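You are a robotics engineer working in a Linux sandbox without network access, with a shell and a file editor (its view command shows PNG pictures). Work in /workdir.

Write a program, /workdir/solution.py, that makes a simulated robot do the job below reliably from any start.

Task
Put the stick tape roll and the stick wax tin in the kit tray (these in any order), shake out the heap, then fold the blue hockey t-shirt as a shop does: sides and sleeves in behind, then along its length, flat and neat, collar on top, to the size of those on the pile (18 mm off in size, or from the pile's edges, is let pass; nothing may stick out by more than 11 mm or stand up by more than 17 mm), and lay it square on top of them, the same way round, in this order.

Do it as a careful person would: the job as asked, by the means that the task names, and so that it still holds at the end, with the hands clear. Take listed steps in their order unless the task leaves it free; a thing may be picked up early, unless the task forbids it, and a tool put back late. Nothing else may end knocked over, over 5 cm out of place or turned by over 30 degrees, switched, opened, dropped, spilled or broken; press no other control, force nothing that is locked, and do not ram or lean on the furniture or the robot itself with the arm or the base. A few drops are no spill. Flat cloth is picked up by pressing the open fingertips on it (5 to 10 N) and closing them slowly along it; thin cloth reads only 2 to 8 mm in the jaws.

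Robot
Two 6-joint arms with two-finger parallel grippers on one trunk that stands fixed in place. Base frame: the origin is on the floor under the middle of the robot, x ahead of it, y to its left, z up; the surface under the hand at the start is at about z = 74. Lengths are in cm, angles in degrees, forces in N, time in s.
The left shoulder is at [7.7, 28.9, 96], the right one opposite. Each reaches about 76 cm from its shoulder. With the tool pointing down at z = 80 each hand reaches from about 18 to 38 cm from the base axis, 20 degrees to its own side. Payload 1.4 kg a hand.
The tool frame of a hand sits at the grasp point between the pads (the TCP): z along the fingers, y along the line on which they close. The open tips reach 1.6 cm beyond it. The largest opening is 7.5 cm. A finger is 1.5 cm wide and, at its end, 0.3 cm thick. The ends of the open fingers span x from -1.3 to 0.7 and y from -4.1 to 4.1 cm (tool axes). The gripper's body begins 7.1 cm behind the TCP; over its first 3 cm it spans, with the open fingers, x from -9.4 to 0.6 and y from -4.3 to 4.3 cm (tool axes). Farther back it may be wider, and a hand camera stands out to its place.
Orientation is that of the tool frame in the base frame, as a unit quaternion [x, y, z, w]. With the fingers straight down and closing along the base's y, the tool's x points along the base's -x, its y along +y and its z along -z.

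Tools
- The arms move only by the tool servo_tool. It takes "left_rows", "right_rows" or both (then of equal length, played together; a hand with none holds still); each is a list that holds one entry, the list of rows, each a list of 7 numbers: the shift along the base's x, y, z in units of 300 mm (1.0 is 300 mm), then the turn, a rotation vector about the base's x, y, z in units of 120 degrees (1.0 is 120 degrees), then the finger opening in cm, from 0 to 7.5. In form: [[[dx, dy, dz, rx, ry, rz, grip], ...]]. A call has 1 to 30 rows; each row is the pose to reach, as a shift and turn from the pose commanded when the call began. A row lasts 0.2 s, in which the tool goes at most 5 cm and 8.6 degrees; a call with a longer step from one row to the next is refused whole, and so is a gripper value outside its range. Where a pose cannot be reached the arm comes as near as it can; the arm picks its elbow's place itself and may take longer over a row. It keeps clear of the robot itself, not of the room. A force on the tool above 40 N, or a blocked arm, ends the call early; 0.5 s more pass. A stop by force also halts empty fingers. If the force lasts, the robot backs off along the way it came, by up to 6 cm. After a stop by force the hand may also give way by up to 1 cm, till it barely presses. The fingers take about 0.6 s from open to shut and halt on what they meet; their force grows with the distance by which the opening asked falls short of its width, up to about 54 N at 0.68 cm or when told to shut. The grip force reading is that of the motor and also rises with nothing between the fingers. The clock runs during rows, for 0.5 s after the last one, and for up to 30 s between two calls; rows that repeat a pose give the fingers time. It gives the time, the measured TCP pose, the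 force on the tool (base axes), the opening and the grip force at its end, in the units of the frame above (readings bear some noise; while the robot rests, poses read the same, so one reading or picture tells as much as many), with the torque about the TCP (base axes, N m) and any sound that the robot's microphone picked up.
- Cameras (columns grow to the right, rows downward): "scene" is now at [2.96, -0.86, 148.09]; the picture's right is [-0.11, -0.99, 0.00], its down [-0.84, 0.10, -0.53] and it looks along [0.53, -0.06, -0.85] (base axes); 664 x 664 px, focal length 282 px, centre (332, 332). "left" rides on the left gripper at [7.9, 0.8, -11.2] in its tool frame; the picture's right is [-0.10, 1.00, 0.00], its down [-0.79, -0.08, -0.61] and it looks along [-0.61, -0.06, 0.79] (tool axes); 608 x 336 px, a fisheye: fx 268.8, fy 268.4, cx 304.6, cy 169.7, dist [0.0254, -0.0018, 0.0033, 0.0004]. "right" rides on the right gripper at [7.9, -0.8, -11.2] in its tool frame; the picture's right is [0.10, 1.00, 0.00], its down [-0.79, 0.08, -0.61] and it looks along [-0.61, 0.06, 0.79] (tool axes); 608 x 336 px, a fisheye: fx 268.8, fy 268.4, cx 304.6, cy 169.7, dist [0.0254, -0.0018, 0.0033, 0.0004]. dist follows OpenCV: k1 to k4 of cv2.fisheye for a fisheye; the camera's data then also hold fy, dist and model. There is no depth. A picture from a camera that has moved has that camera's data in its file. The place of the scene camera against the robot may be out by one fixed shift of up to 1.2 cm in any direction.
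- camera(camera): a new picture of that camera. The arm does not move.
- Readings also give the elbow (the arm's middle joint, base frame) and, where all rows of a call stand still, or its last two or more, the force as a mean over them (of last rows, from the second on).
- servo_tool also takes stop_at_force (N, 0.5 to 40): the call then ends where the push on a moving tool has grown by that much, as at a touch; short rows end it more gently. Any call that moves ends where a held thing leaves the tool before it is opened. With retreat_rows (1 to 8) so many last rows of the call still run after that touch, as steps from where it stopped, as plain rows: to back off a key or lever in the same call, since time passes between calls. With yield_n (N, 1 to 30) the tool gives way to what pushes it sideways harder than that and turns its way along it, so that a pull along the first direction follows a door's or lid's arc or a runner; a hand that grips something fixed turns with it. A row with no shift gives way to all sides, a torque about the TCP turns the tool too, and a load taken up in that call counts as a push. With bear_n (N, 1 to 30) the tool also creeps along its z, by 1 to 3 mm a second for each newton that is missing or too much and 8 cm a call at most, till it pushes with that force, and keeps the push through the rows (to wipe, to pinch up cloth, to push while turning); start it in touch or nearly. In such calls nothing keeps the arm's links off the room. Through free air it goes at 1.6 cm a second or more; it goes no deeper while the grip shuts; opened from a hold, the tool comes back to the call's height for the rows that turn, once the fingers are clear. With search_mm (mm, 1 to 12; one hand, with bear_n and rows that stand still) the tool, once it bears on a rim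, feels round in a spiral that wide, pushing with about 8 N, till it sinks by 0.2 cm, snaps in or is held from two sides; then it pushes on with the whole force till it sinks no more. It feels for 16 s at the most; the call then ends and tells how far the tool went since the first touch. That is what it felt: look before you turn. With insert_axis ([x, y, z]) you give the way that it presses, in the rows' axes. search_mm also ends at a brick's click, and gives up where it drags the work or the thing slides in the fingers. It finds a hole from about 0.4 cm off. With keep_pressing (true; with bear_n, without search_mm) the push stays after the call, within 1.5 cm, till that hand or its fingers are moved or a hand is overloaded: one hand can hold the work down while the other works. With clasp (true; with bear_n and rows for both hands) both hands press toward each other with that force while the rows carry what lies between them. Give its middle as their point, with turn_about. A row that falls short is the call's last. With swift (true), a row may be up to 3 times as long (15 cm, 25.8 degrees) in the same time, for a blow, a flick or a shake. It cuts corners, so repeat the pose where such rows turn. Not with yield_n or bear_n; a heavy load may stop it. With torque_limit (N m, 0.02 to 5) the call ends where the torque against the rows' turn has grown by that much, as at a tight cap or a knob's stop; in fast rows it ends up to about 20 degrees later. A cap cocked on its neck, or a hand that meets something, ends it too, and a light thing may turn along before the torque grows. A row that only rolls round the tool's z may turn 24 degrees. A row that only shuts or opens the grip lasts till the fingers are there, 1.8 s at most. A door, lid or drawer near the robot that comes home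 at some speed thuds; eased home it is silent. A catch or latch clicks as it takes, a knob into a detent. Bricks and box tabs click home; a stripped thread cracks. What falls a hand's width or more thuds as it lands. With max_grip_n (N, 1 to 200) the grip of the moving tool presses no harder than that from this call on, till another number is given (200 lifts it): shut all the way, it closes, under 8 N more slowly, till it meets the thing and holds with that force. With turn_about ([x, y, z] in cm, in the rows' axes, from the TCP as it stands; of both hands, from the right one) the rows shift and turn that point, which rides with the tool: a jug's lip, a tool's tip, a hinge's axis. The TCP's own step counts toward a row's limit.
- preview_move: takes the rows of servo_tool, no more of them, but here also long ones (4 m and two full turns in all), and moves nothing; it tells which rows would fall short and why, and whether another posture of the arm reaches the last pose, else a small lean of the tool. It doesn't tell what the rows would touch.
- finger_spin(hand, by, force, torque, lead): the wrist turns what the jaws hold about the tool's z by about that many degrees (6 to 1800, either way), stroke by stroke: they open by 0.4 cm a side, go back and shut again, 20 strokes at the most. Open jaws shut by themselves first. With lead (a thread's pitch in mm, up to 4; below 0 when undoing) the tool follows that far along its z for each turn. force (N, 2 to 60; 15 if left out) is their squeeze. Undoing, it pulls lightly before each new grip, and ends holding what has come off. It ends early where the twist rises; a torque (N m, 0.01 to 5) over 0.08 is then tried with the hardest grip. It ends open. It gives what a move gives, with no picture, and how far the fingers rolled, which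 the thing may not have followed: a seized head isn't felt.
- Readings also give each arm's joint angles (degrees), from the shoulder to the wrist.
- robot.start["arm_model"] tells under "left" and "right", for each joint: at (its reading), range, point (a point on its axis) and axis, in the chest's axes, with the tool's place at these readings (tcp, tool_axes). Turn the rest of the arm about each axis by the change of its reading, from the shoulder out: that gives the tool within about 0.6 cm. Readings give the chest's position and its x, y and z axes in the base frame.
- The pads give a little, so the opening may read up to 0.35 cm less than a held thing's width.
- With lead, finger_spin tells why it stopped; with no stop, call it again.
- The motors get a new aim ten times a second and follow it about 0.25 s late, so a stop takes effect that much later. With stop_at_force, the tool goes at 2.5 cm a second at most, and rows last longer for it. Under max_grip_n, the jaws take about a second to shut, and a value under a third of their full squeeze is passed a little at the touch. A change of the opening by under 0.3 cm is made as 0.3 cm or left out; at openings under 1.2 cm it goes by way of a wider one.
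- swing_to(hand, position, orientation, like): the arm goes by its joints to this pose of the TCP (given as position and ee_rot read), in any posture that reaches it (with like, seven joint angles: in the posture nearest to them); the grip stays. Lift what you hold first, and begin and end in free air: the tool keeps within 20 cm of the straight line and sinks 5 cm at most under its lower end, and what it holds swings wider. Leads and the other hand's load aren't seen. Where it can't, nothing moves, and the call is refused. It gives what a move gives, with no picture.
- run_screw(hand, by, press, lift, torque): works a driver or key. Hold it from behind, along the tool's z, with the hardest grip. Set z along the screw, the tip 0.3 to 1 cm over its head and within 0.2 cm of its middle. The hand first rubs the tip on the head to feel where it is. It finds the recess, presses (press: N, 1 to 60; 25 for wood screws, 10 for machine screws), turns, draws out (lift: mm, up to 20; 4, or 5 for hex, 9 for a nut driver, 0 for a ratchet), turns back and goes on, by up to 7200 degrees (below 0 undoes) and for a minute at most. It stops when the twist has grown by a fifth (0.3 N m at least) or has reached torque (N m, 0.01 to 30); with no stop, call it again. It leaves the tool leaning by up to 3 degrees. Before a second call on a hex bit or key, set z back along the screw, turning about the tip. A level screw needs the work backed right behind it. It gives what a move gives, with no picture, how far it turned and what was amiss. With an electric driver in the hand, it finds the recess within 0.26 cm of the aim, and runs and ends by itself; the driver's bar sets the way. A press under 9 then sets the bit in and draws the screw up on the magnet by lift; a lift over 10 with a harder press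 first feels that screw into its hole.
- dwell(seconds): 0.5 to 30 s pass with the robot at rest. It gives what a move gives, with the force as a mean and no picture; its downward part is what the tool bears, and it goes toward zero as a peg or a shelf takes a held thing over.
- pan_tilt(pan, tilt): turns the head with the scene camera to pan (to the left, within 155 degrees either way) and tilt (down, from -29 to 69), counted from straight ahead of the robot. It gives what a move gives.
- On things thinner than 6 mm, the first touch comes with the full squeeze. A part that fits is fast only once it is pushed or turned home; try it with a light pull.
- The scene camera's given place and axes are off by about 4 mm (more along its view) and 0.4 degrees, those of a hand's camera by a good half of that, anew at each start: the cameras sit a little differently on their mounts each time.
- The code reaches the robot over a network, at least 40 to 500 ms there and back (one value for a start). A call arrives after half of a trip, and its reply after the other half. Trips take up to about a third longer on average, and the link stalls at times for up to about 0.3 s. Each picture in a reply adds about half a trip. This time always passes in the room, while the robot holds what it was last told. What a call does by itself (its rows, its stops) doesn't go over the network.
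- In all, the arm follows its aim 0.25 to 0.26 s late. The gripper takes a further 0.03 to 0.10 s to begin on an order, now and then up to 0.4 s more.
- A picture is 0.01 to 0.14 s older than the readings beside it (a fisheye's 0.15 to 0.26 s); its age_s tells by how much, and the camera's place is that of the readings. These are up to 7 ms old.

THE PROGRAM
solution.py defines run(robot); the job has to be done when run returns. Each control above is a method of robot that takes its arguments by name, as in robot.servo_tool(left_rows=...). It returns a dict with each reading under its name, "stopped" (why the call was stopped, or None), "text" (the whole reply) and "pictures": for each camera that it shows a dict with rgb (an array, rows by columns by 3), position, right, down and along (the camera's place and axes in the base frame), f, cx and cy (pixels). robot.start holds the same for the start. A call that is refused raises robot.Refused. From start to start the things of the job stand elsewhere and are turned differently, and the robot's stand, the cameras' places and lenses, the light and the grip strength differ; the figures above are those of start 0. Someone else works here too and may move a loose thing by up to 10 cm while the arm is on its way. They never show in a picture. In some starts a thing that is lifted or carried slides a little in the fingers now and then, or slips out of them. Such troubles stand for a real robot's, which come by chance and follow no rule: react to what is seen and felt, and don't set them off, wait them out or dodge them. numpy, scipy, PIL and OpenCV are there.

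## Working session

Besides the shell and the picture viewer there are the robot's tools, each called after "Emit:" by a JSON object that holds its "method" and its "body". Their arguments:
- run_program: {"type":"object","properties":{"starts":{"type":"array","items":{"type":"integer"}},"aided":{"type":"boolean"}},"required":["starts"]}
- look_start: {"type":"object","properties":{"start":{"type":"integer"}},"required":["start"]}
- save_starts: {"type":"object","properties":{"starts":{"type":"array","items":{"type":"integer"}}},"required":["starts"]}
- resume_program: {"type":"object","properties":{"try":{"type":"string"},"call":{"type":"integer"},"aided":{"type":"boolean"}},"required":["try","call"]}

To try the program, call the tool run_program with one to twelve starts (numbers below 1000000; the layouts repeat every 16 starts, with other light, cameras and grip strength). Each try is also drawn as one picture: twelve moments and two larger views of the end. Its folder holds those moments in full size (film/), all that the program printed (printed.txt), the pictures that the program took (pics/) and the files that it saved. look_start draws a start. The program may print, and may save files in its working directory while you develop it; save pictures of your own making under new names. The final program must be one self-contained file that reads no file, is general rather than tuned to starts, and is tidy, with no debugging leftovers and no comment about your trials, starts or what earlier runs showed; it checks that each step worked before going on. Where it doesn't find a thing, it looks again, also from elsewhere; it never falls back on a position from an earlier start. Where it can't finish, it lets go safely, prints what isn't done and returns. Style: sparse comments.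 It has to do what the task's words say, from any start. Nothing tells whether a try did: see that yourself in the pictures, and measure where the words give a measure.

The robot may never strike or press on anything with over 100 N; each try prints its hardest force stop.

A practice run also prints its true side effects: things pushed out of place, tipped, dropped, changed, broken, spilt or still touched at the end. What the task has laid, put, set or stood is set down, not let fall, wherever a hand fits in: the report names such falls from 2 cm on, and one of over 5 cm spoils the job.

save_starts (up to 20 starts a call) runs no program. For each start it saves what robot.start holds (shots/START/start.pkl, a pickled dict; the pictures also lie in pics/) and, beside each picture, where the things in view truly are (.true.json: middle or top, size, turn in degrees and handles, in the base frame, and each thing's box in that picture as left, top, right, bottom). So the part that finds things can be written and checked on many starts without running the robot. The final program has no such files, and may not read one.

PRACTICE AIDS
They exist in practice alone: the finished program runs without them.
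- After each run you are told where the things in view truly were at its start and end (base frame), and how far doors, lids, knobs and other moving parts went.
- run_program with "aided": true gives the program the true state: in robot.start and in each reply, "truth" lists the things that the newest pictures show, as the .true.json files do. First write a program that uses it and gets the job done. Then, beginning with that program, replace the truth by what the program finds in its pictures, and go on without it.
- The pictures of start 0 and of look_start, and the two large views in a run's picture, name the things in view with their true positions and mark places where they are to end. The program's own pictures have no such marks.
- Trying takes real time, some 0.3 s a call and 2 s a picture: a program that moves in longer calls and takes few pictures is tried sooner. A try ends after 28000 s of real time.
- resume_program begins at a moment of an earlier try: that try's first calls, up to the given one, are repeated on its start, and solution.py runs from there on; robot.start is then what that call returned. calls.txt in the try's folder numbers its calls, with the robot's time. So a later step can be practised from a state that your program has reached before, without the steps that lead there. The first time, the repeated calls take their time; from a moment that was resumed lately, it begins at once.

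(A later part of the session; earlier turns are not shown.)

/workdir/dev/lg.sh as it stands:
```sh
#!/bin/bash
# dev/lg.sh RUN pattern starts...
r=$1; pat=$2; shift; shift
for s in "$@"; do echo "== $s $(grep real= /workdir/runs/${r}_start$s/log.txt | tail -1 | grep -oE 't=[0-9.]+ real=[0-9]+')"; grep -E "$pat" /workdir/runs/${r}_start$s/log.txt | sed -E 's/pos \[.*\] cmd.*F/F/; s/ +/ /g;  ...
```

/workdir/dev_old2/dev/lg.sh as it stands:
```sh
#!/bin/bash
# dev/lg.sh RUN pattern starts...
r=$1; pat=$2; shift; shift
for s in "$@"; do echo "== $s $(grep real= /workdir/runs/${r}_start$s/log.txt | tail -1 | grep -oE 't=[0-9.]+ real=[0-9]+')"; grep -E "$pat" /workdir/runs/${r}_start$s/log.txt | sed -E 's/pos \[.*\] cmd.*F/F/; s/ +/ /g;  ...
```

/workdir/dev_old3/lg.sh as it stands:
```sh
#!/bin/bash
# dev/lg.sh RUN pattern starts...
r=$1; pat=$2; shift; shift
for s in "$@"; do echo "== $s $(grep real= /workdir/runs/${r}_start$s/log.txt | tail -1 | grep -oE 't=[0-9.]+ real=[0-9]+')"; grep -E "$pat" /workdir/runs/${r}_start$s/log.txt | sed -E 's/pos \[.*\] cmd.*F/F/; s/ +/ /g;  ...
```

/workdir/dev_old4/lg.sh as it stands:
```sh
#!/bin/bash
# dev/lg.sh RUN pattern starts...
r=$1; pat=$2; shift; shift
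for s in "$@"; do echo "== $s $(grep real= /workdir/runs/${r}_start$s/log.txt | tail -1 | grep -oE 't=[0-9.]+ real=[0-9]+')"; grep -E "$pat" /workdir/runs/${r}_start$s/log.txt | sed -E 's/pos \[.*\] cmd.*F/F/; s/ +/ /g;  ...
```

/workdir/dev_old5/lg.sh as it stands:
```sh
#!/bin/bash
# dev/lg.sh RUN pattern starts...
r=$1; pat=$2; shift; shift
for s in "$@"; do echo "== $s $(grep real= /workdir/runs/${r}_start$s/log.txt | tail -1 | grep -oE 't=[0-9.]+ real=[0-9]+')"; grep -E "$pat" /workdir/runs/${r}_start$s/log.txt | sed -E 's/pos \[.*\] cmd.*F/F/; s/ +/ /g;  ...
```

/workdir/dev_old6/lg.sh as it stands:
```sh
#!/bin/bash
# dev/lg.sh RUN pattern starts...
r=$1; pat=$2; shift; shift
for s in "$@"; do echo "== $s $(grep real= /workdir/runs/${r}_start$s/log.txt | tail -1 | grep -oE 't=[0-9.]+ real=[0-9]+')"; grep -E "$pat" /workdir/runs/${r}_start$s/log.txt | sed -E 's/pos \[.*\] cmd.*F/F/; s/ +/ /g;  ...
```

```bash
cd /workdir; W=150 dev/lg.sh 024 'TROUBLE|TAUT|ACROSS|CHOICE|PTS taut|MISS' 0 5 6 8 13 10 | cut -c1-150
```

```text
== 0 t=457.9 real=4568
TAUT 44.67 True 0.29 0.34
 PTS taut t=211 hR(48.2,19.1,117.7) hL(52.5,18.1,109.5) sL(57.4,-20.4,107.3) sR(51.4,-5.8,91.9) nk(50.7,-22.0,114.8) top 120.5
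ACROSS misfit 1.58 print 0.0 held [ 42.4 18.8 11.9 -19.2] [([56.0, -5.0], 9.8), ([31.0, 26.0], -3.0), ([48.0, -17.0], 1.1), ([33.0, -34.0], -1.6)] han
CHOICE ('right', array([55.8, -5.3]), False)
TAUT 39.06 True 0.28 0.28
 PTS taut t=252 hR(48.4,16.5,117.7) hL(54.3,10.1,115.6) sL(45.8,10.4,81.5) sR(51.8,-20.6,117.7) nk(50.4,-14.0,90.2) top 119.1
ACROSS misfit 2.36 print 0.0 held [ 35.5 24.7 26.9 -18.2] [([62.0, 6.0], 16.8), ([32.0, 22.0], -3.0), ([41.0, -32.0], 4.0), ([55.0, -30.0], 12.4)] han
CHOICE ('right', array([ 54.7, -30.1]), False)
TAUT 48.85 True 0.26 0.19
 PTS taut t=293 hR(48.6,21.1,118.0) hL(54.9,15.8,116.3) sL(57.3,-6.3,92.7) sR(47.5,-8.1,102.2) nk(52.2,-23.0,115.6) top 119.5
ACROSS misfit 2.34 print 0.0 held [ 0. 16.8 47.2 -10.8] [([32.0, 25.0], -3.0), ([53.0, -4.0], 8.0), ([38.0, -31.0], 3.7), ([50.0, 6.0], 6.6)] hands [3
CHOICE ('right', array([ 37.5, -31.4]), False)
TAUT 48.15 True 0.26 0.23
 PTS taut t=333 hR(48.5,20.6,118.1) hL(55.1,15.1,118.1) sL(54.6,-14.0,99.2) sR(47.6,-0.8,96.8) nk(51.7,-22.9,114.2) top 119.3
ACROSS misfit 3.48 print 0.0 held [ 0. 11.3 49.2 -6.3] [([31.0, 25.0], -3.0), ([50.0, -8.0], 7.6), ([45.0, -27.0], 8.6), ([49.0, 13.0], 15.0)] hands [
CHOICE None
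TAUT 57.93 False 0.34 0.25
== 5 t=472.9 real=4497
TAUT 43.33 True 0.35 0.36
 PTS taut t=198 hR(48.8,12.7,85.9) hL(48.1,-19.9,87.2) sL(49.4,-22.6,115.8) sR(51.6,18.0,115.0) nk(48.2,-6.3,113.6) top 122.3
ACROSS misfit 1.31 print 0.0 held [ 40.6 24.1 39.6 -25.4] [([64.0, 18.0], 29.5), ([31.0, 27.0], -3.0), ([32.0, -28.0], -3.0), ([64.0, -19.0], 28.8)] h
CHOICE ('left', array([64. , 17.9]), False)
TAUT 52.26 True 0.26 0.36
 PTS taut t=239 hR(52.8,22.4,115.8) hL(52.6,-1.4,99.5) sL(49.4,-27.8,116.0) sR(48.0,1.2,88.9) nk(49.0,-21.2,106.2) top 122.1
ACROSS misfit 1.39 print 30.38 held [ 2.5 19.2 43.8 -17.5] [([32.0, 28.0], -3.0), ([55.0, 5.0], 4.9), ([32.0, -31.0], -3.0), ([50.0, 4.0], -2.8)] hand
CHOICE ('right', array([54.5, 5.5]), False)
TAUT 38.74 True 0.24 0.24
 PTS taut t=278 hR(53.3,14.9,116.9) hL(47.9,12.8,91.2) sL(48.7,-4.6,74.1) sR(52.4,-19.8,120.8) nk(51.0,-20.0,93.5) top 121.0
ACROSS misfit 2.37 print 0.0 held [ 45.1 11.5 19.9 -19.2] [([68.0, -3.0], 22.9), ([44.0, 29.0], 8.7), ([46.0, -14.0], -9.3), ([44.0, -31.0], 9.5)] han
CHOICE ('right', array([ 44.1, -31.2]), False)
TAUT 48.31 True 0.24 0.18
 PTS taut t=325 hR(53.5,20.4,117.1) hL(49.2,15.0,91.3) sL(52.8,-20.8,88.9) sR(46.1,-9.2,102.4) nk(49.0,-23.8,116.8) top 120.6
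ACROSS misfit 1.0 print 0.0 held [-1. 7.8 48.3 8.6] [([38.0, 22.0], -0.6), ([46.0, -17.0], -6.2), ([61.0, -16.0], 14.8), ([51.0, 22.0], 13.6)] hands [
CHOICE ('left', array([51.4, 22.2]), False)
TAUT 58.5 False 0.16 0.18
 PTS taut t=362 hR(52.3,9.4,92.2) hL(52.0,24.4,118.9) sL(58.4,-5.7,101.2) sR(53.2,-25.8,97.9) nk(51.3,-27.7,116.9) top 121.2
ACROSS misfit 1.89 print 0.0 held [ -0.5 16.2 47.2 -11.8] [([32.0, 29.0], -3.0), ([55.0, 0.0], 1.8), ([47.0, -27.0], 8.7), ([59.0, 11.0], 10.3)] hands
CHOICE ('right', array([ 46.9, -27.2]), False)
TAUT 59.87 False 0.16 0.3
 PTS taut t=397 hR(52.5,0.4,96.0) hL(52.1,25.5,118.7) sL(47.0,9.0,85.3) sR(50.6,-29.8,120.9) nk(48.4,-18.1,95.4) top 121.9
ACROSS misfit 0.75 print 0.0 held [ 0. 17.2 39.5 -23.3] [([32.0, 28.0], -3.0), ([60.0, 8.0], 9.8), ([31.0, -31.0], -3.0), ([52.0, 2.0], -5.9)] hands [
CHOICE ('left', array([60.4, 7.9]), True)
TAUT 53.26 True 0.26 0.3
== 6 t=415.2 real=4468
TROUBLE an arm did not get there
TAUT 53.31 True 0.29 0.36
 PTS taut t=186 hR(48.9,22.2,115.7) hL(56.4,2.7,97.3) sL(49.0,-27.7,117.3) sR(55.0,-4.5,96.6) nk(51.3,-25.1,115.7) top 121.3
ACROSS misfit 1.38 print 0.0 held [ 1. 18.2 45.9 -13. ] [([30.0, 26.0], -3.0), ([50.0, -0.0], 2.1), ([37.0, -31.0], 4.0), ([51.0, 6.0], 5.1)] hands [2
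CHOICE ('right', array([ 36.5, -31.4]), False)
TAUT 54.59 True 0.29 0.26
 PTS taut t=236 hR(48.8,23.2,115.7) hL(54.0,6.4,94.5) sL(53.1,-29.7,108.6) sR(50.3,1.2,92.0) nk(50.6,-22.8,107.5) top 120.8
ACROSS misfit 1.1 print 0.0 held [ 0. 17.2 45.9 -13.5] [([30.0, 28.0], -3.0), ([52.0, 1.0], 3.5), ([39.0, -30.0], 6.1), ([53.0, 8.0], 5.7)] hands [29.
CHOICE ('right', array([ 38.8, -29.5]), False)
TAUT 59.0 False 0.29 0.31
 PTS taut t=268 hR(49.0,24.9,116.3) hL(52.6,3.8,98.2) sL(51.6,-29.3,119.3) sR(43.7,11.1,87.2) nk(48.8,-15.5,95.7) top 120.4
ACROSS misfit 0.67 print 45.81 held [ 0.5 17.8 42. -24.3] [([30.0, 31.0], -3.0), ([58.0, 11.0], 9.2), ([30.0, -29.0], -3.0), ([50.0, 5.0], -5.9)] hand
CHOICE ('right', array([57.7, 10.7]), False)
TAUT 39.87 True 0.26 0.24
 PTS taut t=302 hR(48.9,16.5,116.1) hL(51.4,15.6,97.3) sL(50.3,1.4,74.1) sR(51.7,-20.7,117.7) nk(46.9,-18.5,91.1) top 119.4
ACROSS misfit 1.59 print 0.0 held [ 44.3 15.1 24.9 -18.2] [([67.0, -1.0], 24.8), ([38.0, 26.0], 5.1), ([43.0, -21.0], -7.0), ([49.0, -32.0], 12.9)] ha
CHOICE ('right', array([ 48.6, -32.5]), False)
TAUT 49.33 True 0.29 0.19
 PTS taut t=345 hR(48.9,21.1,115.6) hL(49.3,16.8,96.4) sL(47.6,-21.0,87.2) sR(47.4,-9.6,103.2) nk(49.1,-25.9,114.3) top 119.3
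ACROSS misfit 1.97 print 0.0 held [-2. 4.8 49.5 4.8] [([38.0, 21.0], -0.2), ([48.0, -17.0], -4.7), ([58.0, -17.0], 10.0), ([48.0, 21.0], 9.9)] hands [
CHOICE ('left', array([48.4, 21.2]), False)
TAUT 54.74 True 0.22 0.19
== 8 t=442.2 real=4431
TAUT 57.79 False 0.37 0.34
 PTS taut t=179 hR(47.0,22.3,116.7) hL(48.3,0.0,99.5) sL(47.6,-29.6,117.0) sR(48.4,6.6,89.7) nk(51.4,-19.1,99.6) top 121.6
ACROSS misfit 0.82 print 59.31 held [ 2.5 19.2 39.6 -24.9] [([29.0, 28.0], -3.0), ([58.0, 11.0], 11.4), ([29.0, -32.0], -3.0), ([52.0, 1.0], -4.5)] ha
CHOICE ('right', array([58.2, 10.7]), False)
TAUT 39.01 True 0.37 0.24
 PTS taut t=220 hR(48.2,14.7,116.6) hL(49.0,21.3,90.2) sL(48.2,-0.5,74.2) sR(52.1,-20.3,118.3) nk(48.1,-19.2,91.3) top 120.0
ACROSS misfit 1.77 print 0.0 held [ 11. 19.2 19.4 -18.2] [([36.0, 19.0], 3.9), ([55.0, 20.0], 17.9), ([43.0, -33.0], 10.2), ([45.0, -16.0], -9.9)] han
CHOICE ('right', array([ 43.3, -33.5]), False)
TAUT 53.96 True 0.37 0.2
 PTS taut t=257 hR(47.9,22.0,116.5) hL(59.0,8.6,93.7) sL(54.0,-23.7,100.3) sR(48.7,-1.0,98.7) nk(50.5,-24.6,114.8) top 119.9
ACROSS misfit 2.13 print 0.0 held [ 0.5 15.8 47.9 -9.4] [([29.0, 28.0], -3.0), ([47.0, -2.0], 1.4), ([42.0, -27.0], 10.2), ([52.0, 11.0], 13.0)] hands
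CHOICE ('right', array([ 41.6, -27.5]), False)
TAUT 59.3 False 0.37 0.27
 PTS taut t=292 hR(48.6,24.7,117.2) hL(52.3,2.8,98.1) sL(50.6,-29.2,118.3) sR(48.2,14.1,92.3) nk(51.6,-13.1,96.1) top 120.6
ACROSS misfit 1.24 print 32.0 held [ 5. 20.7 38.4 -26.7] [([29.0, 29.0], -3.0), ([51.0, 14.0], 11.9), ([29.0, -31.0], -3.0), ([47.0, -1.0], -2.2)] han
CHOICE ('right', array([51.4, 14. ]), False)
TAUT 39.74 True 0.27 0.2
 PTS taut t=331 hR(48.3,15.8,116.4) hL(52.4,9.9,101.9) sL(41.2,1.7,75.0) sR(51.3,-21.5,117.2) nk(47.5,-17.3,90.8) top 120.5
ACROSS misfit 1.95 print 0.0 held [ 41.3 22.8 23.4 -17.2] [([62.0, -1.0], 16.2), ([31.0, 23.0], -2.2), ([44.0, -27.0], -5.2), ([46.0, -34.0], 7.9)] ha
CHOICE ('right', array([ 46.5, -34.2]), False)
TAUT 50.0 True 0.27 0.17
 PTS taut t=371 hR(49.3,20.2,115.6) hL(49.3,14.7,99.8) sL(49.0,-20.0,86.3) sR(47.8,-6.5,108.2) nk(48.7,-25.8,114.1) top 119.1
ACROSS misfit 1.68 print 0.0 held [-1.5 0.8 46.5 5.8] [([42.0, 16.0], -1.4), ([48.0, -23.0], -0.2), ([57.0, -17.0], 10.2), ([43.0, 20.0], 3.8)] hands 
CHOICE ('right', array([ 56.6, -17. ]), False)
TAUT 59.32 False 0.31 0.27
== 13 t=413.4 real=4663
TAUT 52.19 True 0.24 0.19
 PTS taut t=169 hR(48.4,22.3,117.3) hL(51.8,23.5,119.4) sL(61.9,-8.8,102.9) sR(53.2,-5.9,99.3) nk(48.9,-26.9,116.9) top 121.2
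ACROSS misfit 2.82 print 0.0 held [ 45.4 14.8 1. -14.2] [([48.0, -12.0], 7.2), ([34.0, 25.0], 2.3), ([46.0, -5.0], 2.0), ([30.0, -32.0], -3.0)] hands 
CHOICE None
TAUT 58.89 False 0.36 0.22
 PTS taut t=230 hR(48.6,24.8,117.1) hL(47.6,4.5,98.2) sL(51.7,-29.1,118.7) sR(45.7,14.6,89.7) nk(48.6,-12.4,95.0) top 122.2
ACROSS misfit 0.88 print 66.75 held [ 1. 13.8 40.4 -26.7] [([28.0, 31.0], -3.0), ([59.0, 11.0], 12.1), ([29.0, -29.0], -3.0), ([48.0, 5.0], -6.7)] han
CHOICE ('right', array([59.1, 11.1]), False)
TAUT 36.56 True 0.36 0.27
 PTS taut t=264 hR(48.3,14.4,116.6) hL(49.7,16.6,91.6) sL(50.2,1.4,74.1) sR(52.5,-19.4,116.8) nk(45.7,-15.7,90.5) top 121.6
ACROSS misfit 1.04 print 0.0 held [ 13.5 17.7 18.9 -18.2] [([37.0, 18.0], 3.2), ([52.0, 21.0], 15.0), ([44.0, -33.0], 11.6), ([43.0, -18.0], -8.5)] ha
CHOICE ('right', array([ 43.8, -32.9]), False)
TAUT 46.34 True 0.36 0.26
 PTS taut t=305 hR(47.9,19.9,116.5) hL(46.6,15.4,91.0) sL(50.6,-20.3,86.3) sR(49.8,-5.9,105.0) nk(50.8,-26.5,114.5) top 121.4
ACROSS misfit 0.89 print 0.0 held [-0.5 14.8 49.7 2.9] [([29.0, 23.0], -2.5), ([48.0, -12.0], -3.8), ([58.0, -25.0], 15.9), ([57.0, 15.0], 25.2)] hand
CHOICE ('right', array([ 58. , -24.6]), False)
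TAUT 58.87 False 0.36 0.24
 PTS taut t=337 hR(48.4,25.5,117.3) hL(50.9,4.6,98.6) sL(51.4,-29.1,117.4) sR(42.5,16.8,96.0) nk(46.1,-11.1,96.3) top 122.1
ACROSS misfit 1.57 print 34.44 held [ 6. 20.2 39.9 -25.7] [([28.0, 30.0], -3.0), ([50.0, 14.0], 9.0), ([28.0, -30.0], -3.0), ([49.0, 0.0], 0.7)] hands
CHOICE ('right', array([50.5, 14.3]), False)
TAUT 36.96 True 0.34 0.27
== 10 t=435.1 real=4506
TAUT 58.05 False 0.25 0.31
 PTS taut t=191 hR(48.0,24.0,120.0) hL(49.7,1.2,101.3) sL(48.2,-28.7,117.1) sR(54.2,8.6,91.2) nk(52.1,-17.0,99.3) top 123.2
ACROSS misfit 0.72 print 62.94 held [ 2.5 17.7 40.6 -25.4] [([26.0, 28.0], -3.0), ([57.0, 10.0], 11.3), ([27.0, -32.0], -3.0), ([49.0, 1.0], -5.5)] ha
CHOICE ('right', array([56.5, 9.7]), False)
TAUT 39.56 True 0.25 0.22
 PTS taut t=227 hR(48.7,15.3,118.2) hL(50.0,19.2,90.5) sL(48.0,-3.1,74.1) sR(51.9,-20.4,119.0) nk(46.4,-19.6,92.3) top 121.4
ACROSS misfit 0.74 print 0.0 held [ 7.5 17.7 15.9 -18.2] [([29.0, 17.0], -0.8), ([53.0, 17.0], 22.5), ([40.0, -36.0], 10.0), ([38.0, -19.0], -8.2)] ha
CHOICE ('right', array([ 40.1, -36.4]), False)
TAUT 50.14 True 0.22 0.19
 PTS taut t=274 hR(48.0,21.4,118.2) hL(52.2,13.9,89.7) sL(46.9,-20.7,87.0) sR(45.7,-9.9,106.0) nk(47.6,-25.8,114.6) top 121.4
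ACROSS misfit 0.78 print 0.0 held [-0.5 13.3 49.5 5.3] [([27.0, 22.0], -2.5), ([42.0, -14.0], -7.4), ([57.0, -23.0], 16.7), ([54.0, 17.0], 24.0)] hand
CHOICE ('right', array([ 57. , -22.8]), False)
TAUT 60.0 False 0.22 0.31
 PTS taut t=318 hR(49.0,26.0,118.4) hL(49.4,3.4,97.7) sL(51.0,-29.9,118.8) sR(44.3,12.3,90.2) nk(47.6,-14.5,95.3) top 121.6
ACROSS misfit 0.64 print 42.06 held [ 4. 19.7 38.9 -27. ] [([26.0, 28.0], -3.0), ([51.0, 12.0], 12.9), ([26.0, -32.0], -3.0), ([45.0, -1.0], -4.3)] ha
CHOICE ('right', array([51.4, 12.5]), False)
TAUT 40.33 True 0.22 0.22
 PTS taut t=356 hR(48.6,16.2,118.8) hL(51.3,17.8,98.9) sL(48.3,0.5,74.1) sR(51.9,-20.5,118.0) nk(45.8,-18.6,92.3) top 122.0
ACROSS misfit 1.81 print 0.0 held [ 41.3 22.8 26.9 -18.2] [([61.0, -0.0], 22.8), ([28.0, 22.0], -2.4), ([35.0, -30.0], 0.2), ([47.0, -34.0], 13.3)] ha
CHOICE ('right', array([ 47.5, -34.4]), False)
TAUT 49.84 True 0.22 0.19
```

```bash
cd /workdir; ls runs/024_start6/pics | head -60 | tr '\n' ' '; sed -n 1,60p runs/024_start6/calls.txt | cut -c1-90; ls runs/024_start6
```

```text
000_left.json 000_left.png 000_right.json 000_right.png 000_scene.json 000_scene.png 003_scene.json 003_scene.png 005_scene.json 005_scene.png 006_scene.json 006_scene.png 007_scene.json 007_scene.png 008_scene.json 008_scene.png 009_scene.json 009_scene.png 010_scene.json 010_scene.png 011_scene.json 011_scene.png 014_left.json 014_left.png 018_left.json 018_left.png 026_scene.json 026_scene.png 027_scene.json 027_scene.png 028_scene.json 028_scene.png 029_scene.json 029_scene.png 030_scene.json 030_scene.png 034_left.json 034_left.png 037_left.json 037_left.png 045_scene.json 045_scene.png 046_scene.json 046_scene.png 047_scene.json 047_scene.png 050_scene.json 050_scene.png 052_scene.json 052_scene.png 054_scene.json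 054_scene.png 056_scene.json 056_scene.png 058_scene.json 058_scene.png 060_scene.json 060_scene.png 064_left.json 064_left.png 1 3.1 s servo_tool
2 4.3 s pan_tilt
3 4.4 s camera
4 6.3 s servo_tool
5 6.5 s camera
6 6.8 s camera
7 7.1 s camera
8 7.3 s camera
9 7.6 s camera
10 7.9 s camera
11 8.3 s camera
12 11.9 s servo_tool
13 13.0 s dwell
14 13.2 s camera
15 14.5 s servo_tool
16 15.7 s dwell
17 15.8 s camera
18 17.8 s servo_tool
19 19.2 s servo_tool
20 22.1 s servo_tool
21 23.1 s servo_tool
22 24.3 s servo_tool
23 26.8 s servo_tool
24 26.9 s camera
25 27.2 s camera
26 27.5 s camera
27 27.8 s camera
28 28.0 s camera
29 32.7 s servo_tool
30 33.8 s dwell
31 33.9 s camera
32 35.3 s servo_tool
33 36.4 s dwell
34 36.5 s camera
35 38.4 s servo_tool
36 40.2 s servo_tool
37 44.0 s servo_tool
38 45.2 s servo_tool
39 48.8 s servo_tool
40 49.0 s camera
41 49.3 s camera
42 49.5 s camera
43 51.4 s servo_tool
44 52.5 s pan_tilt
45 52.6 s camera
46 54.3 s pan_tilt
47 54.4 s camera
48 56.4 s pan_tilt
49 56.5 s camera
50 58.2 s pan_tilt
51 58.4 s camera
52 60.0 s pan_tilt
53 60.1 s camera
54 61.6 s pan_tilt
55 61.8 s camera
56 66.8 s servo_tool
57 67.9 s dwell
58 68.1 s camera
59 69.4 s servo_tool
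60 70.5 s dwell
calls.txt
film
film.png
log.txt
mark_87.pkl
pics
printed.txt
solution.py
tags
```

```bash
cd /workdir; python3 -c "
from PIL import Image
a=[Image.open(f'runs/024_start6/pics/{n}_scene.png').crop((120,120,440,380)).resize((800,650),Image.LANCZOS) for n in ('030','047')]
o=Image.new('RGB',(1600,650))
for i,x in enumerate(a): o.paste(x,(800*i,0))
o.save('v/a.png')"
```

```text
(no output)
```

View /workdir/v/a.png

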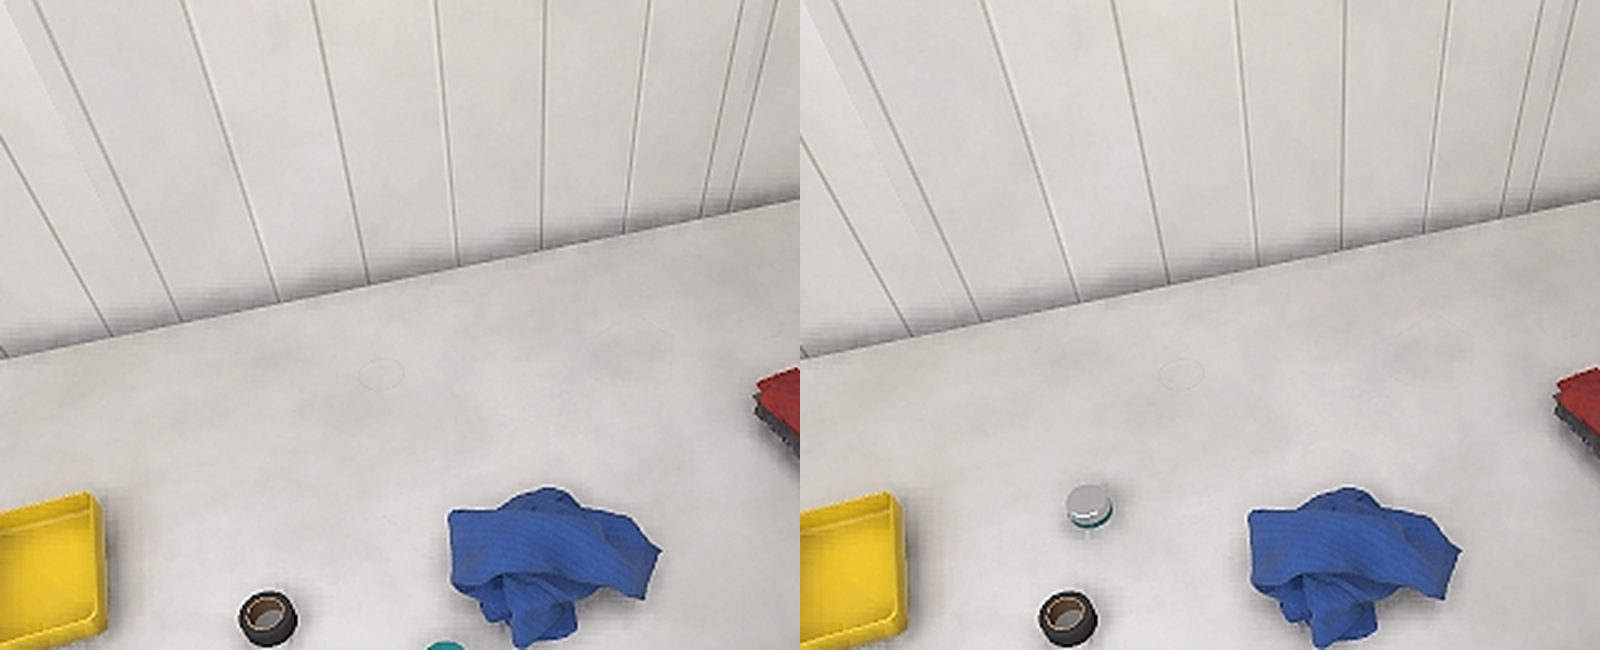

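```bash
cd /workdir; cat /tmp/f4.py; ls runs/024_start1/tags/*.png | xargs -n1 basename | tr '\n' ' '; echo; ls runs/024_start15/tags/*.png | xargs -n1 basename | tr '\n' ' '; cat dev/show.py; cat dev/all.py
```

```text
import sys
exec(open('/workdir/dev/all.py').read())
from util import *
import re
run=sys.argv[1]; ims=[];labs=[]
for s in sys.argv[2:]:
    d=f'/workdir/runs/{run}_start{s}'
    txt=open(d+'/log.txt').read()
    m=re.findall(r'PACKET \[ *([-\d.]+) +([-\d.]+) *\] ([-\d.]+).*pile \[ *([-\d.]+) +([-\d.]+) *\] ([-\d.]+)',txt)
    if not m: continue
    x,y,yaw,px,py,pyaw=map(float,m[-1])
    looks=sorted(glob.glob(d+'/tags/*look_scene.png'))
    pk=sorted(glob.glob(d+'/tags/*packet_scene.png'))[-1]
    en=sorted(glob.glob(d+'/tags/*end_scene.png'))
    P=Frame(Frame((x,y),yaw)(12,0),yaw); Q=Frame((px,py),pyaw)
    def cut(f,Fr,z,half=19,res=0.14):
        p=load(f); v=View(p)
        a=np.arange(half,-half,-res); A_,B_=np.meshgrid(a,a,indexing='ij')
        pts=Fr(A_.ravel(),B_.ravel())
        uv=v.pixel(np.c_[pts,np.full(len(pts),z)])
        uv=np.array(uv[0] if isinstance(uv,tuple) else uv,np.float32).reshape(len(a),len(a),2)
        im=cv2.remap(p['rgb'],uv[...,0],uv[...,1],cv2.INTER_CUBIC)
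        c=len(a)/2
        for k,col in ((0,(0,255,0)),(1.8,(255,255,0))):
            cv2.rectangle(im,(int(c-(10.2+k)/res),int(c-(11.7+k)/res)),(int(c+(10.2+k)/res),int(c+(11.7+k)/res)),col,1)
        return im
    ims+= [cut(pk,P,76.0), cut(pk,Q,77.5)]+[cut(f,Q,79.5) for f in en[-1:]]
    labs+=[f'{s} packet',f'{s} pile']+[f'{s} end' for f in en[-1:]]
sheet(ims,6,'/workdir/v/a.png',labs)
0069_look_scene.png 0097_look_scene.png 0140_drawn_scene.png 0147_held_scene.png 0154_look_scene.png 0211_held_scene.png 0219_look_scene.png 0234_look_scene.png 0241_strip_right.png 0269_ahead_scene.png 0277_down_scene.png 0291_look_scene.png 0293_packet_scene.png 0324_tow_scene.png 0327_tow_scene.png 0330_tow_scene.png 0332_tow_scene.png 0343_fail_scene.png 0343_look_scene.png 
0091_look_scene.png 0119_look_scene.png 0154_drawn_scene.png 0161_held_scene.png 0168_look_scene.png 0205_held_scene.png 0213_look_scene.png 0228_look_scene.png 0236_strip_right.png 0262_ahead_scene.png 0270_down_scene.png 0279_look_scene.png 0281_packet_scene.png 0318_tow_scene.png 0322_tow_scene.png 0324_tow_scene.png 0326_tow_scene.png 0337_fail_scene.png 0337_look_scene.png import sys
exec(open('/workdir/dev/all.py').read())
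from util import *
import os
cols=int(sys.argv[1]); ims=[];labs=[]
box=eval(os.environ.get('BOX','(15,85,-65,15)')); res=float(os.environ.get('RES',0.25)); skip=int(os.environ.get('SKIP',1)); only=os.environ.get('ONLY','')
w=int((box[3]-box[2])/res)
for d in sys.argv[2:]:
    fs=[f for f in sorted(glob.glob(d+'/pics/*.png')) if '/000_' not in f and only in f.split('/')[-1]][skip:] if os.path.isdir(d) else [d]
    if 'PICK' in os.environ: fs=[fs[i] for i in eval(os.environ['PICK']) if -len(fs)<=i<len(fs)]
    for f in fs:
        p=load(f)
        if 'scene' in f and 'RAW' in os.environ:
            x0,y0,x1,y1=eval(os.environ['RAW']); im=cv2.resize(p['rgb'][y0:y1,x0:x1],(w,w*(y1-y0)//(x1-x0)),interpolation=cv2.INTER_CUBIC)
        else:
            im=plan_view(p,z=float(os.environ.get('Z',74.3)),box=box,res=res) if 'scene' in f else cv2.resize(p['rgb'],(w,w*336//608),interpolation=cv2.INTER_AREA)
        ims.append(im); labs.append(f.split('start')[-1].split('/')[0]+' '+f.split('/')[-1][:-4])
    while os.path.isdir(d) and len(ims)%cols and 'FLOW' not in os.environ: ims.append(np.zeros((2,2,3),np.uint8)); labs.append('')
sheet(ims,cols,'/workdir/v/a.png',labs)
import os,sys
sys.path.insert(0,'/workdir/dev')
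from util import *
__name__='lib'
for _f in os.environ.get('MODS','lib vis dbg').split():
    exec(compile(open(f'/workdir/dev/{_f}.py').read(),_f+'.py','exec'))
def hand_pose(pic,side):
    """tool pose from the camera's"""
    s=1 if side=='left' else -1
    C=np.array([[-0.10*s,1,0],[-0.79,-0.08*s,-0.61],[-0.61,-0.06*s,0.79]]).T
    U,_,V=np.linalg.svd(C); C=U@V
    R=np.stack([pic['right'],pic['down'],pic['along']],1)@C.T
    return pic['position']-R@np.array([7.9,0.8*s,-11.2]),R
def truth0(i):
    return {t['name']:t for t in json.load(open(f'/workdir/shots/{i%16}/pics/000_scene.true.json'))['things']}
def plan_view(pic, z=TABLE, box=(10, 100, -105, 55), res=0.2):
    xs = np.arange(box[1], box[0], -res); ys = np.arange(box[3], box[2], -res)
    P = np.stack(np.broadcast_arrays(xs[:, None], ys[None, :], np.float64(z)), -1)
    V=View.__new__(View); V.pic=pic
    uv = V.pixel(P).astype(np.float32)
    return cv2.remap(pic['rgb'], uv[..., 0], uv[..., 1], cv2.INTER_CUBIC)
np.set_printoptions(precision=1,suppress=True,linewidth=180)
PARK={h:(xyz(base_of(h)+28*dirv(80*s),96),tool(80*s)) for h,s in SIDE.items()}
def parked(i): return load(sorted(glob.glob(f'/workdir/runs/00[45]_start{i%16}/pics/*scene.png'))[-1])
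```

```bash
cd /workdir; R=runs/024_start; RES=0.16 BOX="(15,80,-32,32)" python3 dev/show.py 4 ${R}1/tags/0154_look_scene.png ${R}1/tags/0234_look_scene.png ${R}1/tags/0277_down_scene.png ${R}1/tags/0293_packet_scene.png ${R}15/tags/0168_look_scene.png ${R}15/tags/0228_look_scene.png ${R}15/tags/0270_down_scene.png ${R}15/tags/0281_packet_scene.png; cp v/a.png v/c.png; RES=0.1 Z=79 BOX="(20,66,-100,-52)" python3 dev/show.py 4 ${R}1/tags/0332_tow_scene.png ${R}1/tags/0343_look_scene.png ${R}15/tags/0326_tow_scene.png ${R}15/tags/0337_look_scene.png
```

```text
(no output)
```

View /workdir/v/c.png

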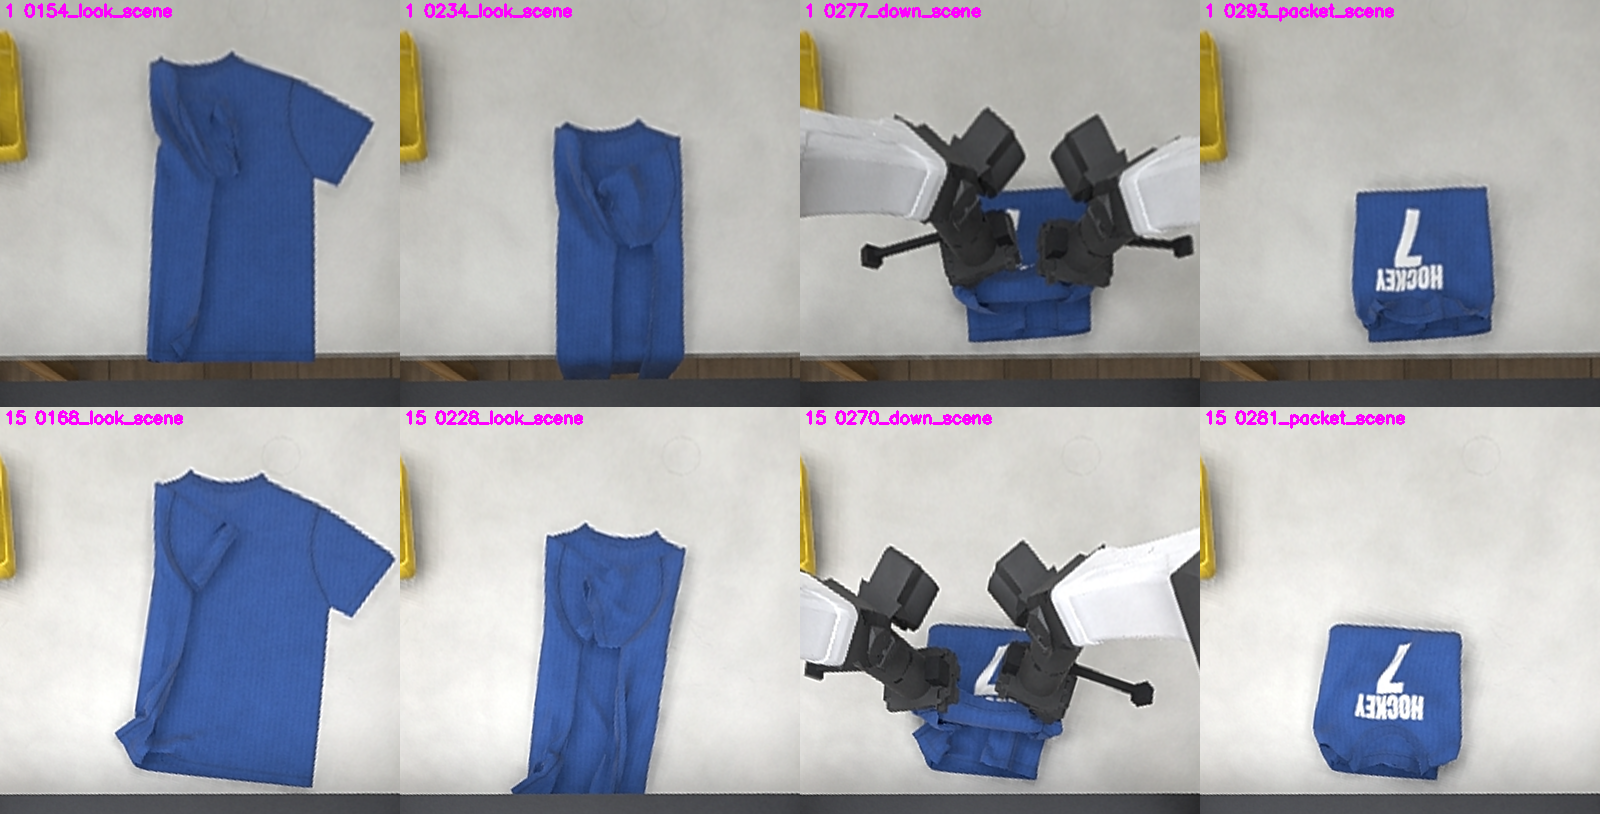

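View /workdir/v/a.png

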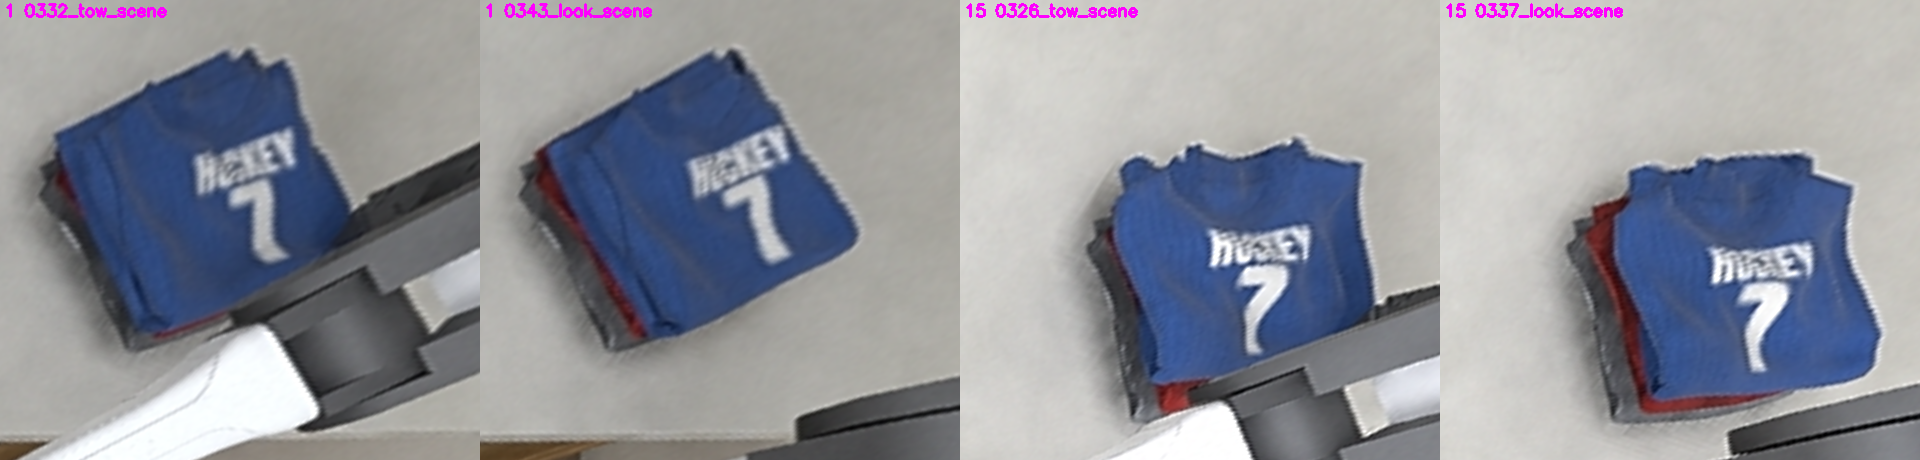

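```bash
cd /workdir; awk '/MARK fold_first_side/{c++} c>=2' runs/024_start15/log.txt | head -50 | cut -c1-190; ls runs/024_start15/pics/*_left.png runs/024_start15/pics/*_right.png | xargs -n1 basename | sort | tr '\n' ' '; cat dev/v2.py
```

```text
MARK fold_first_side 83
place [22.4 -1. ] 0.0 ('left', 'right') 33.82 without the tray 33.82
  parts [ 0.1 -0.5] 1.25 [-0.6  0.3] 4.25
  outline left at [ 21.5 -16.4] was [ 0.8 -0.1] now [ 1.  -0.6] misfit 0.07 pitch 0.0 yaw 22.5
   ! None [('left hand out of reach, approached as far as the arm can', "row 3 (row 3: the arm would meet the robot's body; short by 0.0 cm and 0.0 degrees)")]
  outline left at [ 21.5 -16.4] was [ 1.  -0.6] now [ 3.6 -1. ] misfit 0.16 pitch -0.56 yaw 22.15
touch    t=132.1 real=284 left tip [ 22.6 -17.4  74.5] cmd [ 22.6 -17.4  74.5] F [0.2, -0.6, 8.8] w 2.65 gf 0.1 
    miss [ 2.1 -0.1] along, across [ 1.9 -0.9]
  outline left at [ 21.5 -16.4] was [ 3.2 -1.2] now [ 0.5 -0.2] misfit 0.09 pitch 0.0 yaw 22.5
touch    t=135.7 real=339 left tip [ 25.  -17.6  74.5] cmd [ 25.  -17.6  74.5] F [0.1, 0.8, 7.8] w 2.65 gf 0.0 
    miss [-2.6  1.1] along, across [-2.   2.1]
shut     t=137.8 real=364 left tip [ 24.9 -17.7  74.5] cmd [ 24.9 -17.7  74.5] F [0.8, -0.7, 8.1] w 0.18 gf 57.3 
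closed   t=137.8 real=364 left tip [ 24.9 -17.7  74.5] cmd [ 24.9 -17.7  74.5] F [0.8, -0.7, 8.1] w 0.18 gf 57.3 
  outline right at [57.  -7.8] was [0. 0.] now [2.2 1.8] misfit 0.16 pitch 24.0 yaw 11.75
  outline right at [57.  -7.8] was [1.4 1.6] now [0.4 1.7] misfit 0.08 pitch 24.0 yaw 11.75
touch    t=147.1 real=505 right tip [58.5 -6.2 75.4] cmd [58.5 -6.2 75.4] F [-5.0, -2.7, 6.8] w 2.83 gf 0.0 
    miss [-0.9  0.1] along, across [-0.8  0.3]
shut     t=150.3 real=545 right tip [58.8 -6.1 75.4] cmd [58.7 -6.1 75.4] F [0.0, 0.6, 9.0] w 0.21 gf 43.1 
closed   t=150.3 real=545 right tip [58.8 -6.1 75.4] cmd [58.7 -6.1 75.4] F [0.0, 0.6, 9.0] w 0.21 gf 43.1 
  PTS drawn t=155 hR(19.8,-18.1,74.7) hL(26.3,13.0,77.5) sL(63.1,19.1,81.8) sR(57.4,-31.1,74.2) nk(69.3,-4.5,74.2) top 82.3
  flap left held 5.01 13.73 aim 9.0 flap 4.0 wide -0.77 hem 6.5 tip [28.2  7.1 77.1] floor 0.32 pitch 0.0
  flap right held 38.9 23.66 aim 9.0 flap 12.05 wide 1.11 hem 6.5 tip [62.2 -2.1 78.8] floor 1.17 pitch 19.67
  flap left held 5.01 13.73 aim 9.0 flap 3.45 wide -0.22 hem 5.3 tip [27.1  8.2 76.2] floor 0.32 pitch 0.0
  flap right held 38.9 23.66 aim 9.0 flap 13.9 wide -0.74 hem 5.3 tip [60.8 -4.2 76.7] floor 1.17 pitch 19.67
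  PTS held t=162 hR(19.7,-18.2,74.4) hL(27.1,13.0,75.0) sL(62.1,-4.5,75.6) sR(57.4,-31.1,74.3) nk(69.2,-4.5,74.2) top 77.8
  PTS look t=168 hR(19.7,-18.2,74.4) hL(27.3,12.6,75.1) sL(61.4,-5.5,75.3) sR(57.4,-31.1,74.2) nk(69.2,-4.5,74.2) top 77.7
OBLONG [21.  -1.8] -13.02 45.73 print 0.19 
 [[-15.5 -15.  -14.3 -13.9 -13.3 -12.6 -17.5 -19.5 -18.6]
 [ 15.2  14.2  14.4  14.6  15.1  15.4  16.1  17.1  18.1]] [[30.7 29.2 28.7 28.5 28.4 28.  33.6 36.6 36.7]]
FIT 1 [20.7  0.4] -5.5 0.34 [11.300000000000013, 10.300000000000013]
MARK fold_second_side 112
   first [10.7 12.7 11.8 11.  10.8 10.7 10.5 10.3 10.2 10.   9.9 10.2 10.6 10.8 11.   8.3] [7.  8.3]
  parts [0. 0.] 0.0 [-0.4 -0.2] -2.25
  outline left at [ 21.  -15.8] was [ 0.8 -0.1] now [ 4.4 -1.1] misfit 0.09 pitch 0.0 yaw 9.5
   ! None [('left hand out of reach, approached as far as the arm can', "row 1 (row 1: the arm would meet the robot's body; short by 0.0 cm and 0.0 degrees)")]
   ! None [('left hand out of reach, approached as far as the arm can', "row 1 (row 1: the arm would meet the robot's body; short by 0.0 cm and 0.0 degrees)")]
   ! None [('left hand out of reach, approached as far as the arm can', "row 1 (row 1: the arm would meet the robot's body; short by 0.0 cm and 0.0 degrees)")]
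  outline left at [ 21.  -15.8] was [ 4.4 -1.1] now [ 0.7 -0.2] misfit 0.11 pitch 3.37 yaw 8.6
touch    t=179.5 real=894 left tip [ 25.4 -17.7  74.7] cmd [ 25.4 -17.7  74.7] F [-1.2, 3.1, 1.5] w 2.78 gf 0.1 
    miss [-3.   1.9] along, across [-2.6  2.3]
   ! None [('left hand out of reach, approached as far as the arm can', "row 4 (row 4: the arm would meet the robot's body; short by 0.4 cm and 0.0 degrees)")]
   ! None [('left hand out of reach, approached as far as the arm can', "row 1 (row 1: the arm would meet the robot's body; short by 0.0 cm and 0.0 degrees)")]
   ! None [('left hand out of reach, approached as far as the arm can', "row 1 (row 1: the arm would meet the robot's body; short by 0.0 cm and 0.0 degrees)")]
   ! None [('left hand out of reach, approached as far as the arm can', "row 1 (row 1: the arm would meet the robot's body; short by 0.0 cm and 0.0 degrees)")]
  outline left at [ 21.  -15.8] was [ 1.4 -0. ] now [ 1.4 -0. ] misfit 9.0 pitch 3.58 yaw 8.15
   ! None [('left hand out of reach, approached as far as the arm can', "row 1 (row 1: the arm would meet the robot's body; short by 0.0 cm and 0.0 degrees)")]
shut     t=186.7 real=990 left tip [ 22.5 -15.5  74.7] cmd [ 22.5 -15.5  74.7] F [0.9, -1.1, 2.1] w 1.98 gf 0.4 
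wait     t=188.7 real=1019 left tip [ 22.6 -15.8  74.8] cmd [ 22.5 -15.5  74.7] F [-0.6, 2.2, 1.4] w 0.18 gf 56.9 
closed   t=188.7 real=1019 left tip [ 22.6 -15.8  74.8] cmd [ 22.5 -15.5  74.7] F [-0.6, 2.2, 1.4] w 0.18 gf 56.9 
  outline right at [ 55.4 -28.7] was [0.3 0.9] now [ 1.6 -1. ] misfit 0.07 pitch 12.0 yaw -17.75
000_left.png 000_right.png 018_left.png 021_left.png 036_left.png 039_left.png 058_left.png 061_left.png 082_left.png 085_left.png 098_left.png 101_left.png 105_left.png 110_right.png 113_right.png 119_left.png 120_right.png 122_left.png 123_right.png 130_left.png 136_left.png 141_left.png 147_right.png 150_right.png 154_left.png 155_right.png 157_left.png 158_right.png 173_right.png 176_left.png 179_left.png 182_left.png 186_right.png 189_right.png 195_left.png 196_right.png 198_left.png 199_right.png 208_right.png 211_right.png 215_right.png """python3 dev/v2.py cols files..."""
import sys; sys.path.insert(0,'/workdir/dev')
from util import *
import os
fs=[g for f in sys.argv[2:] for g in sorted(glob.glob(f if f.endswith('png') else 'runs/'+f.split(':')[0]+'/pics/'+f.split(':')[1]+'*.png'))]
k=float(os.environ.get('K',0.8))
sheet([cv2.resize(load(f)['rgb'][:270,50:560],None,fx=k,fy=k,interpolation=cv2.INTER_AREA if k<1 else cv2.INTER_CUBIC) for f in fs],int(sys.argv[1]),'/workdir/v/b.png',[f.split('start')[1].split('/')[0]+' '+f.split('/')[-1][:-4] for f in fs])
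```

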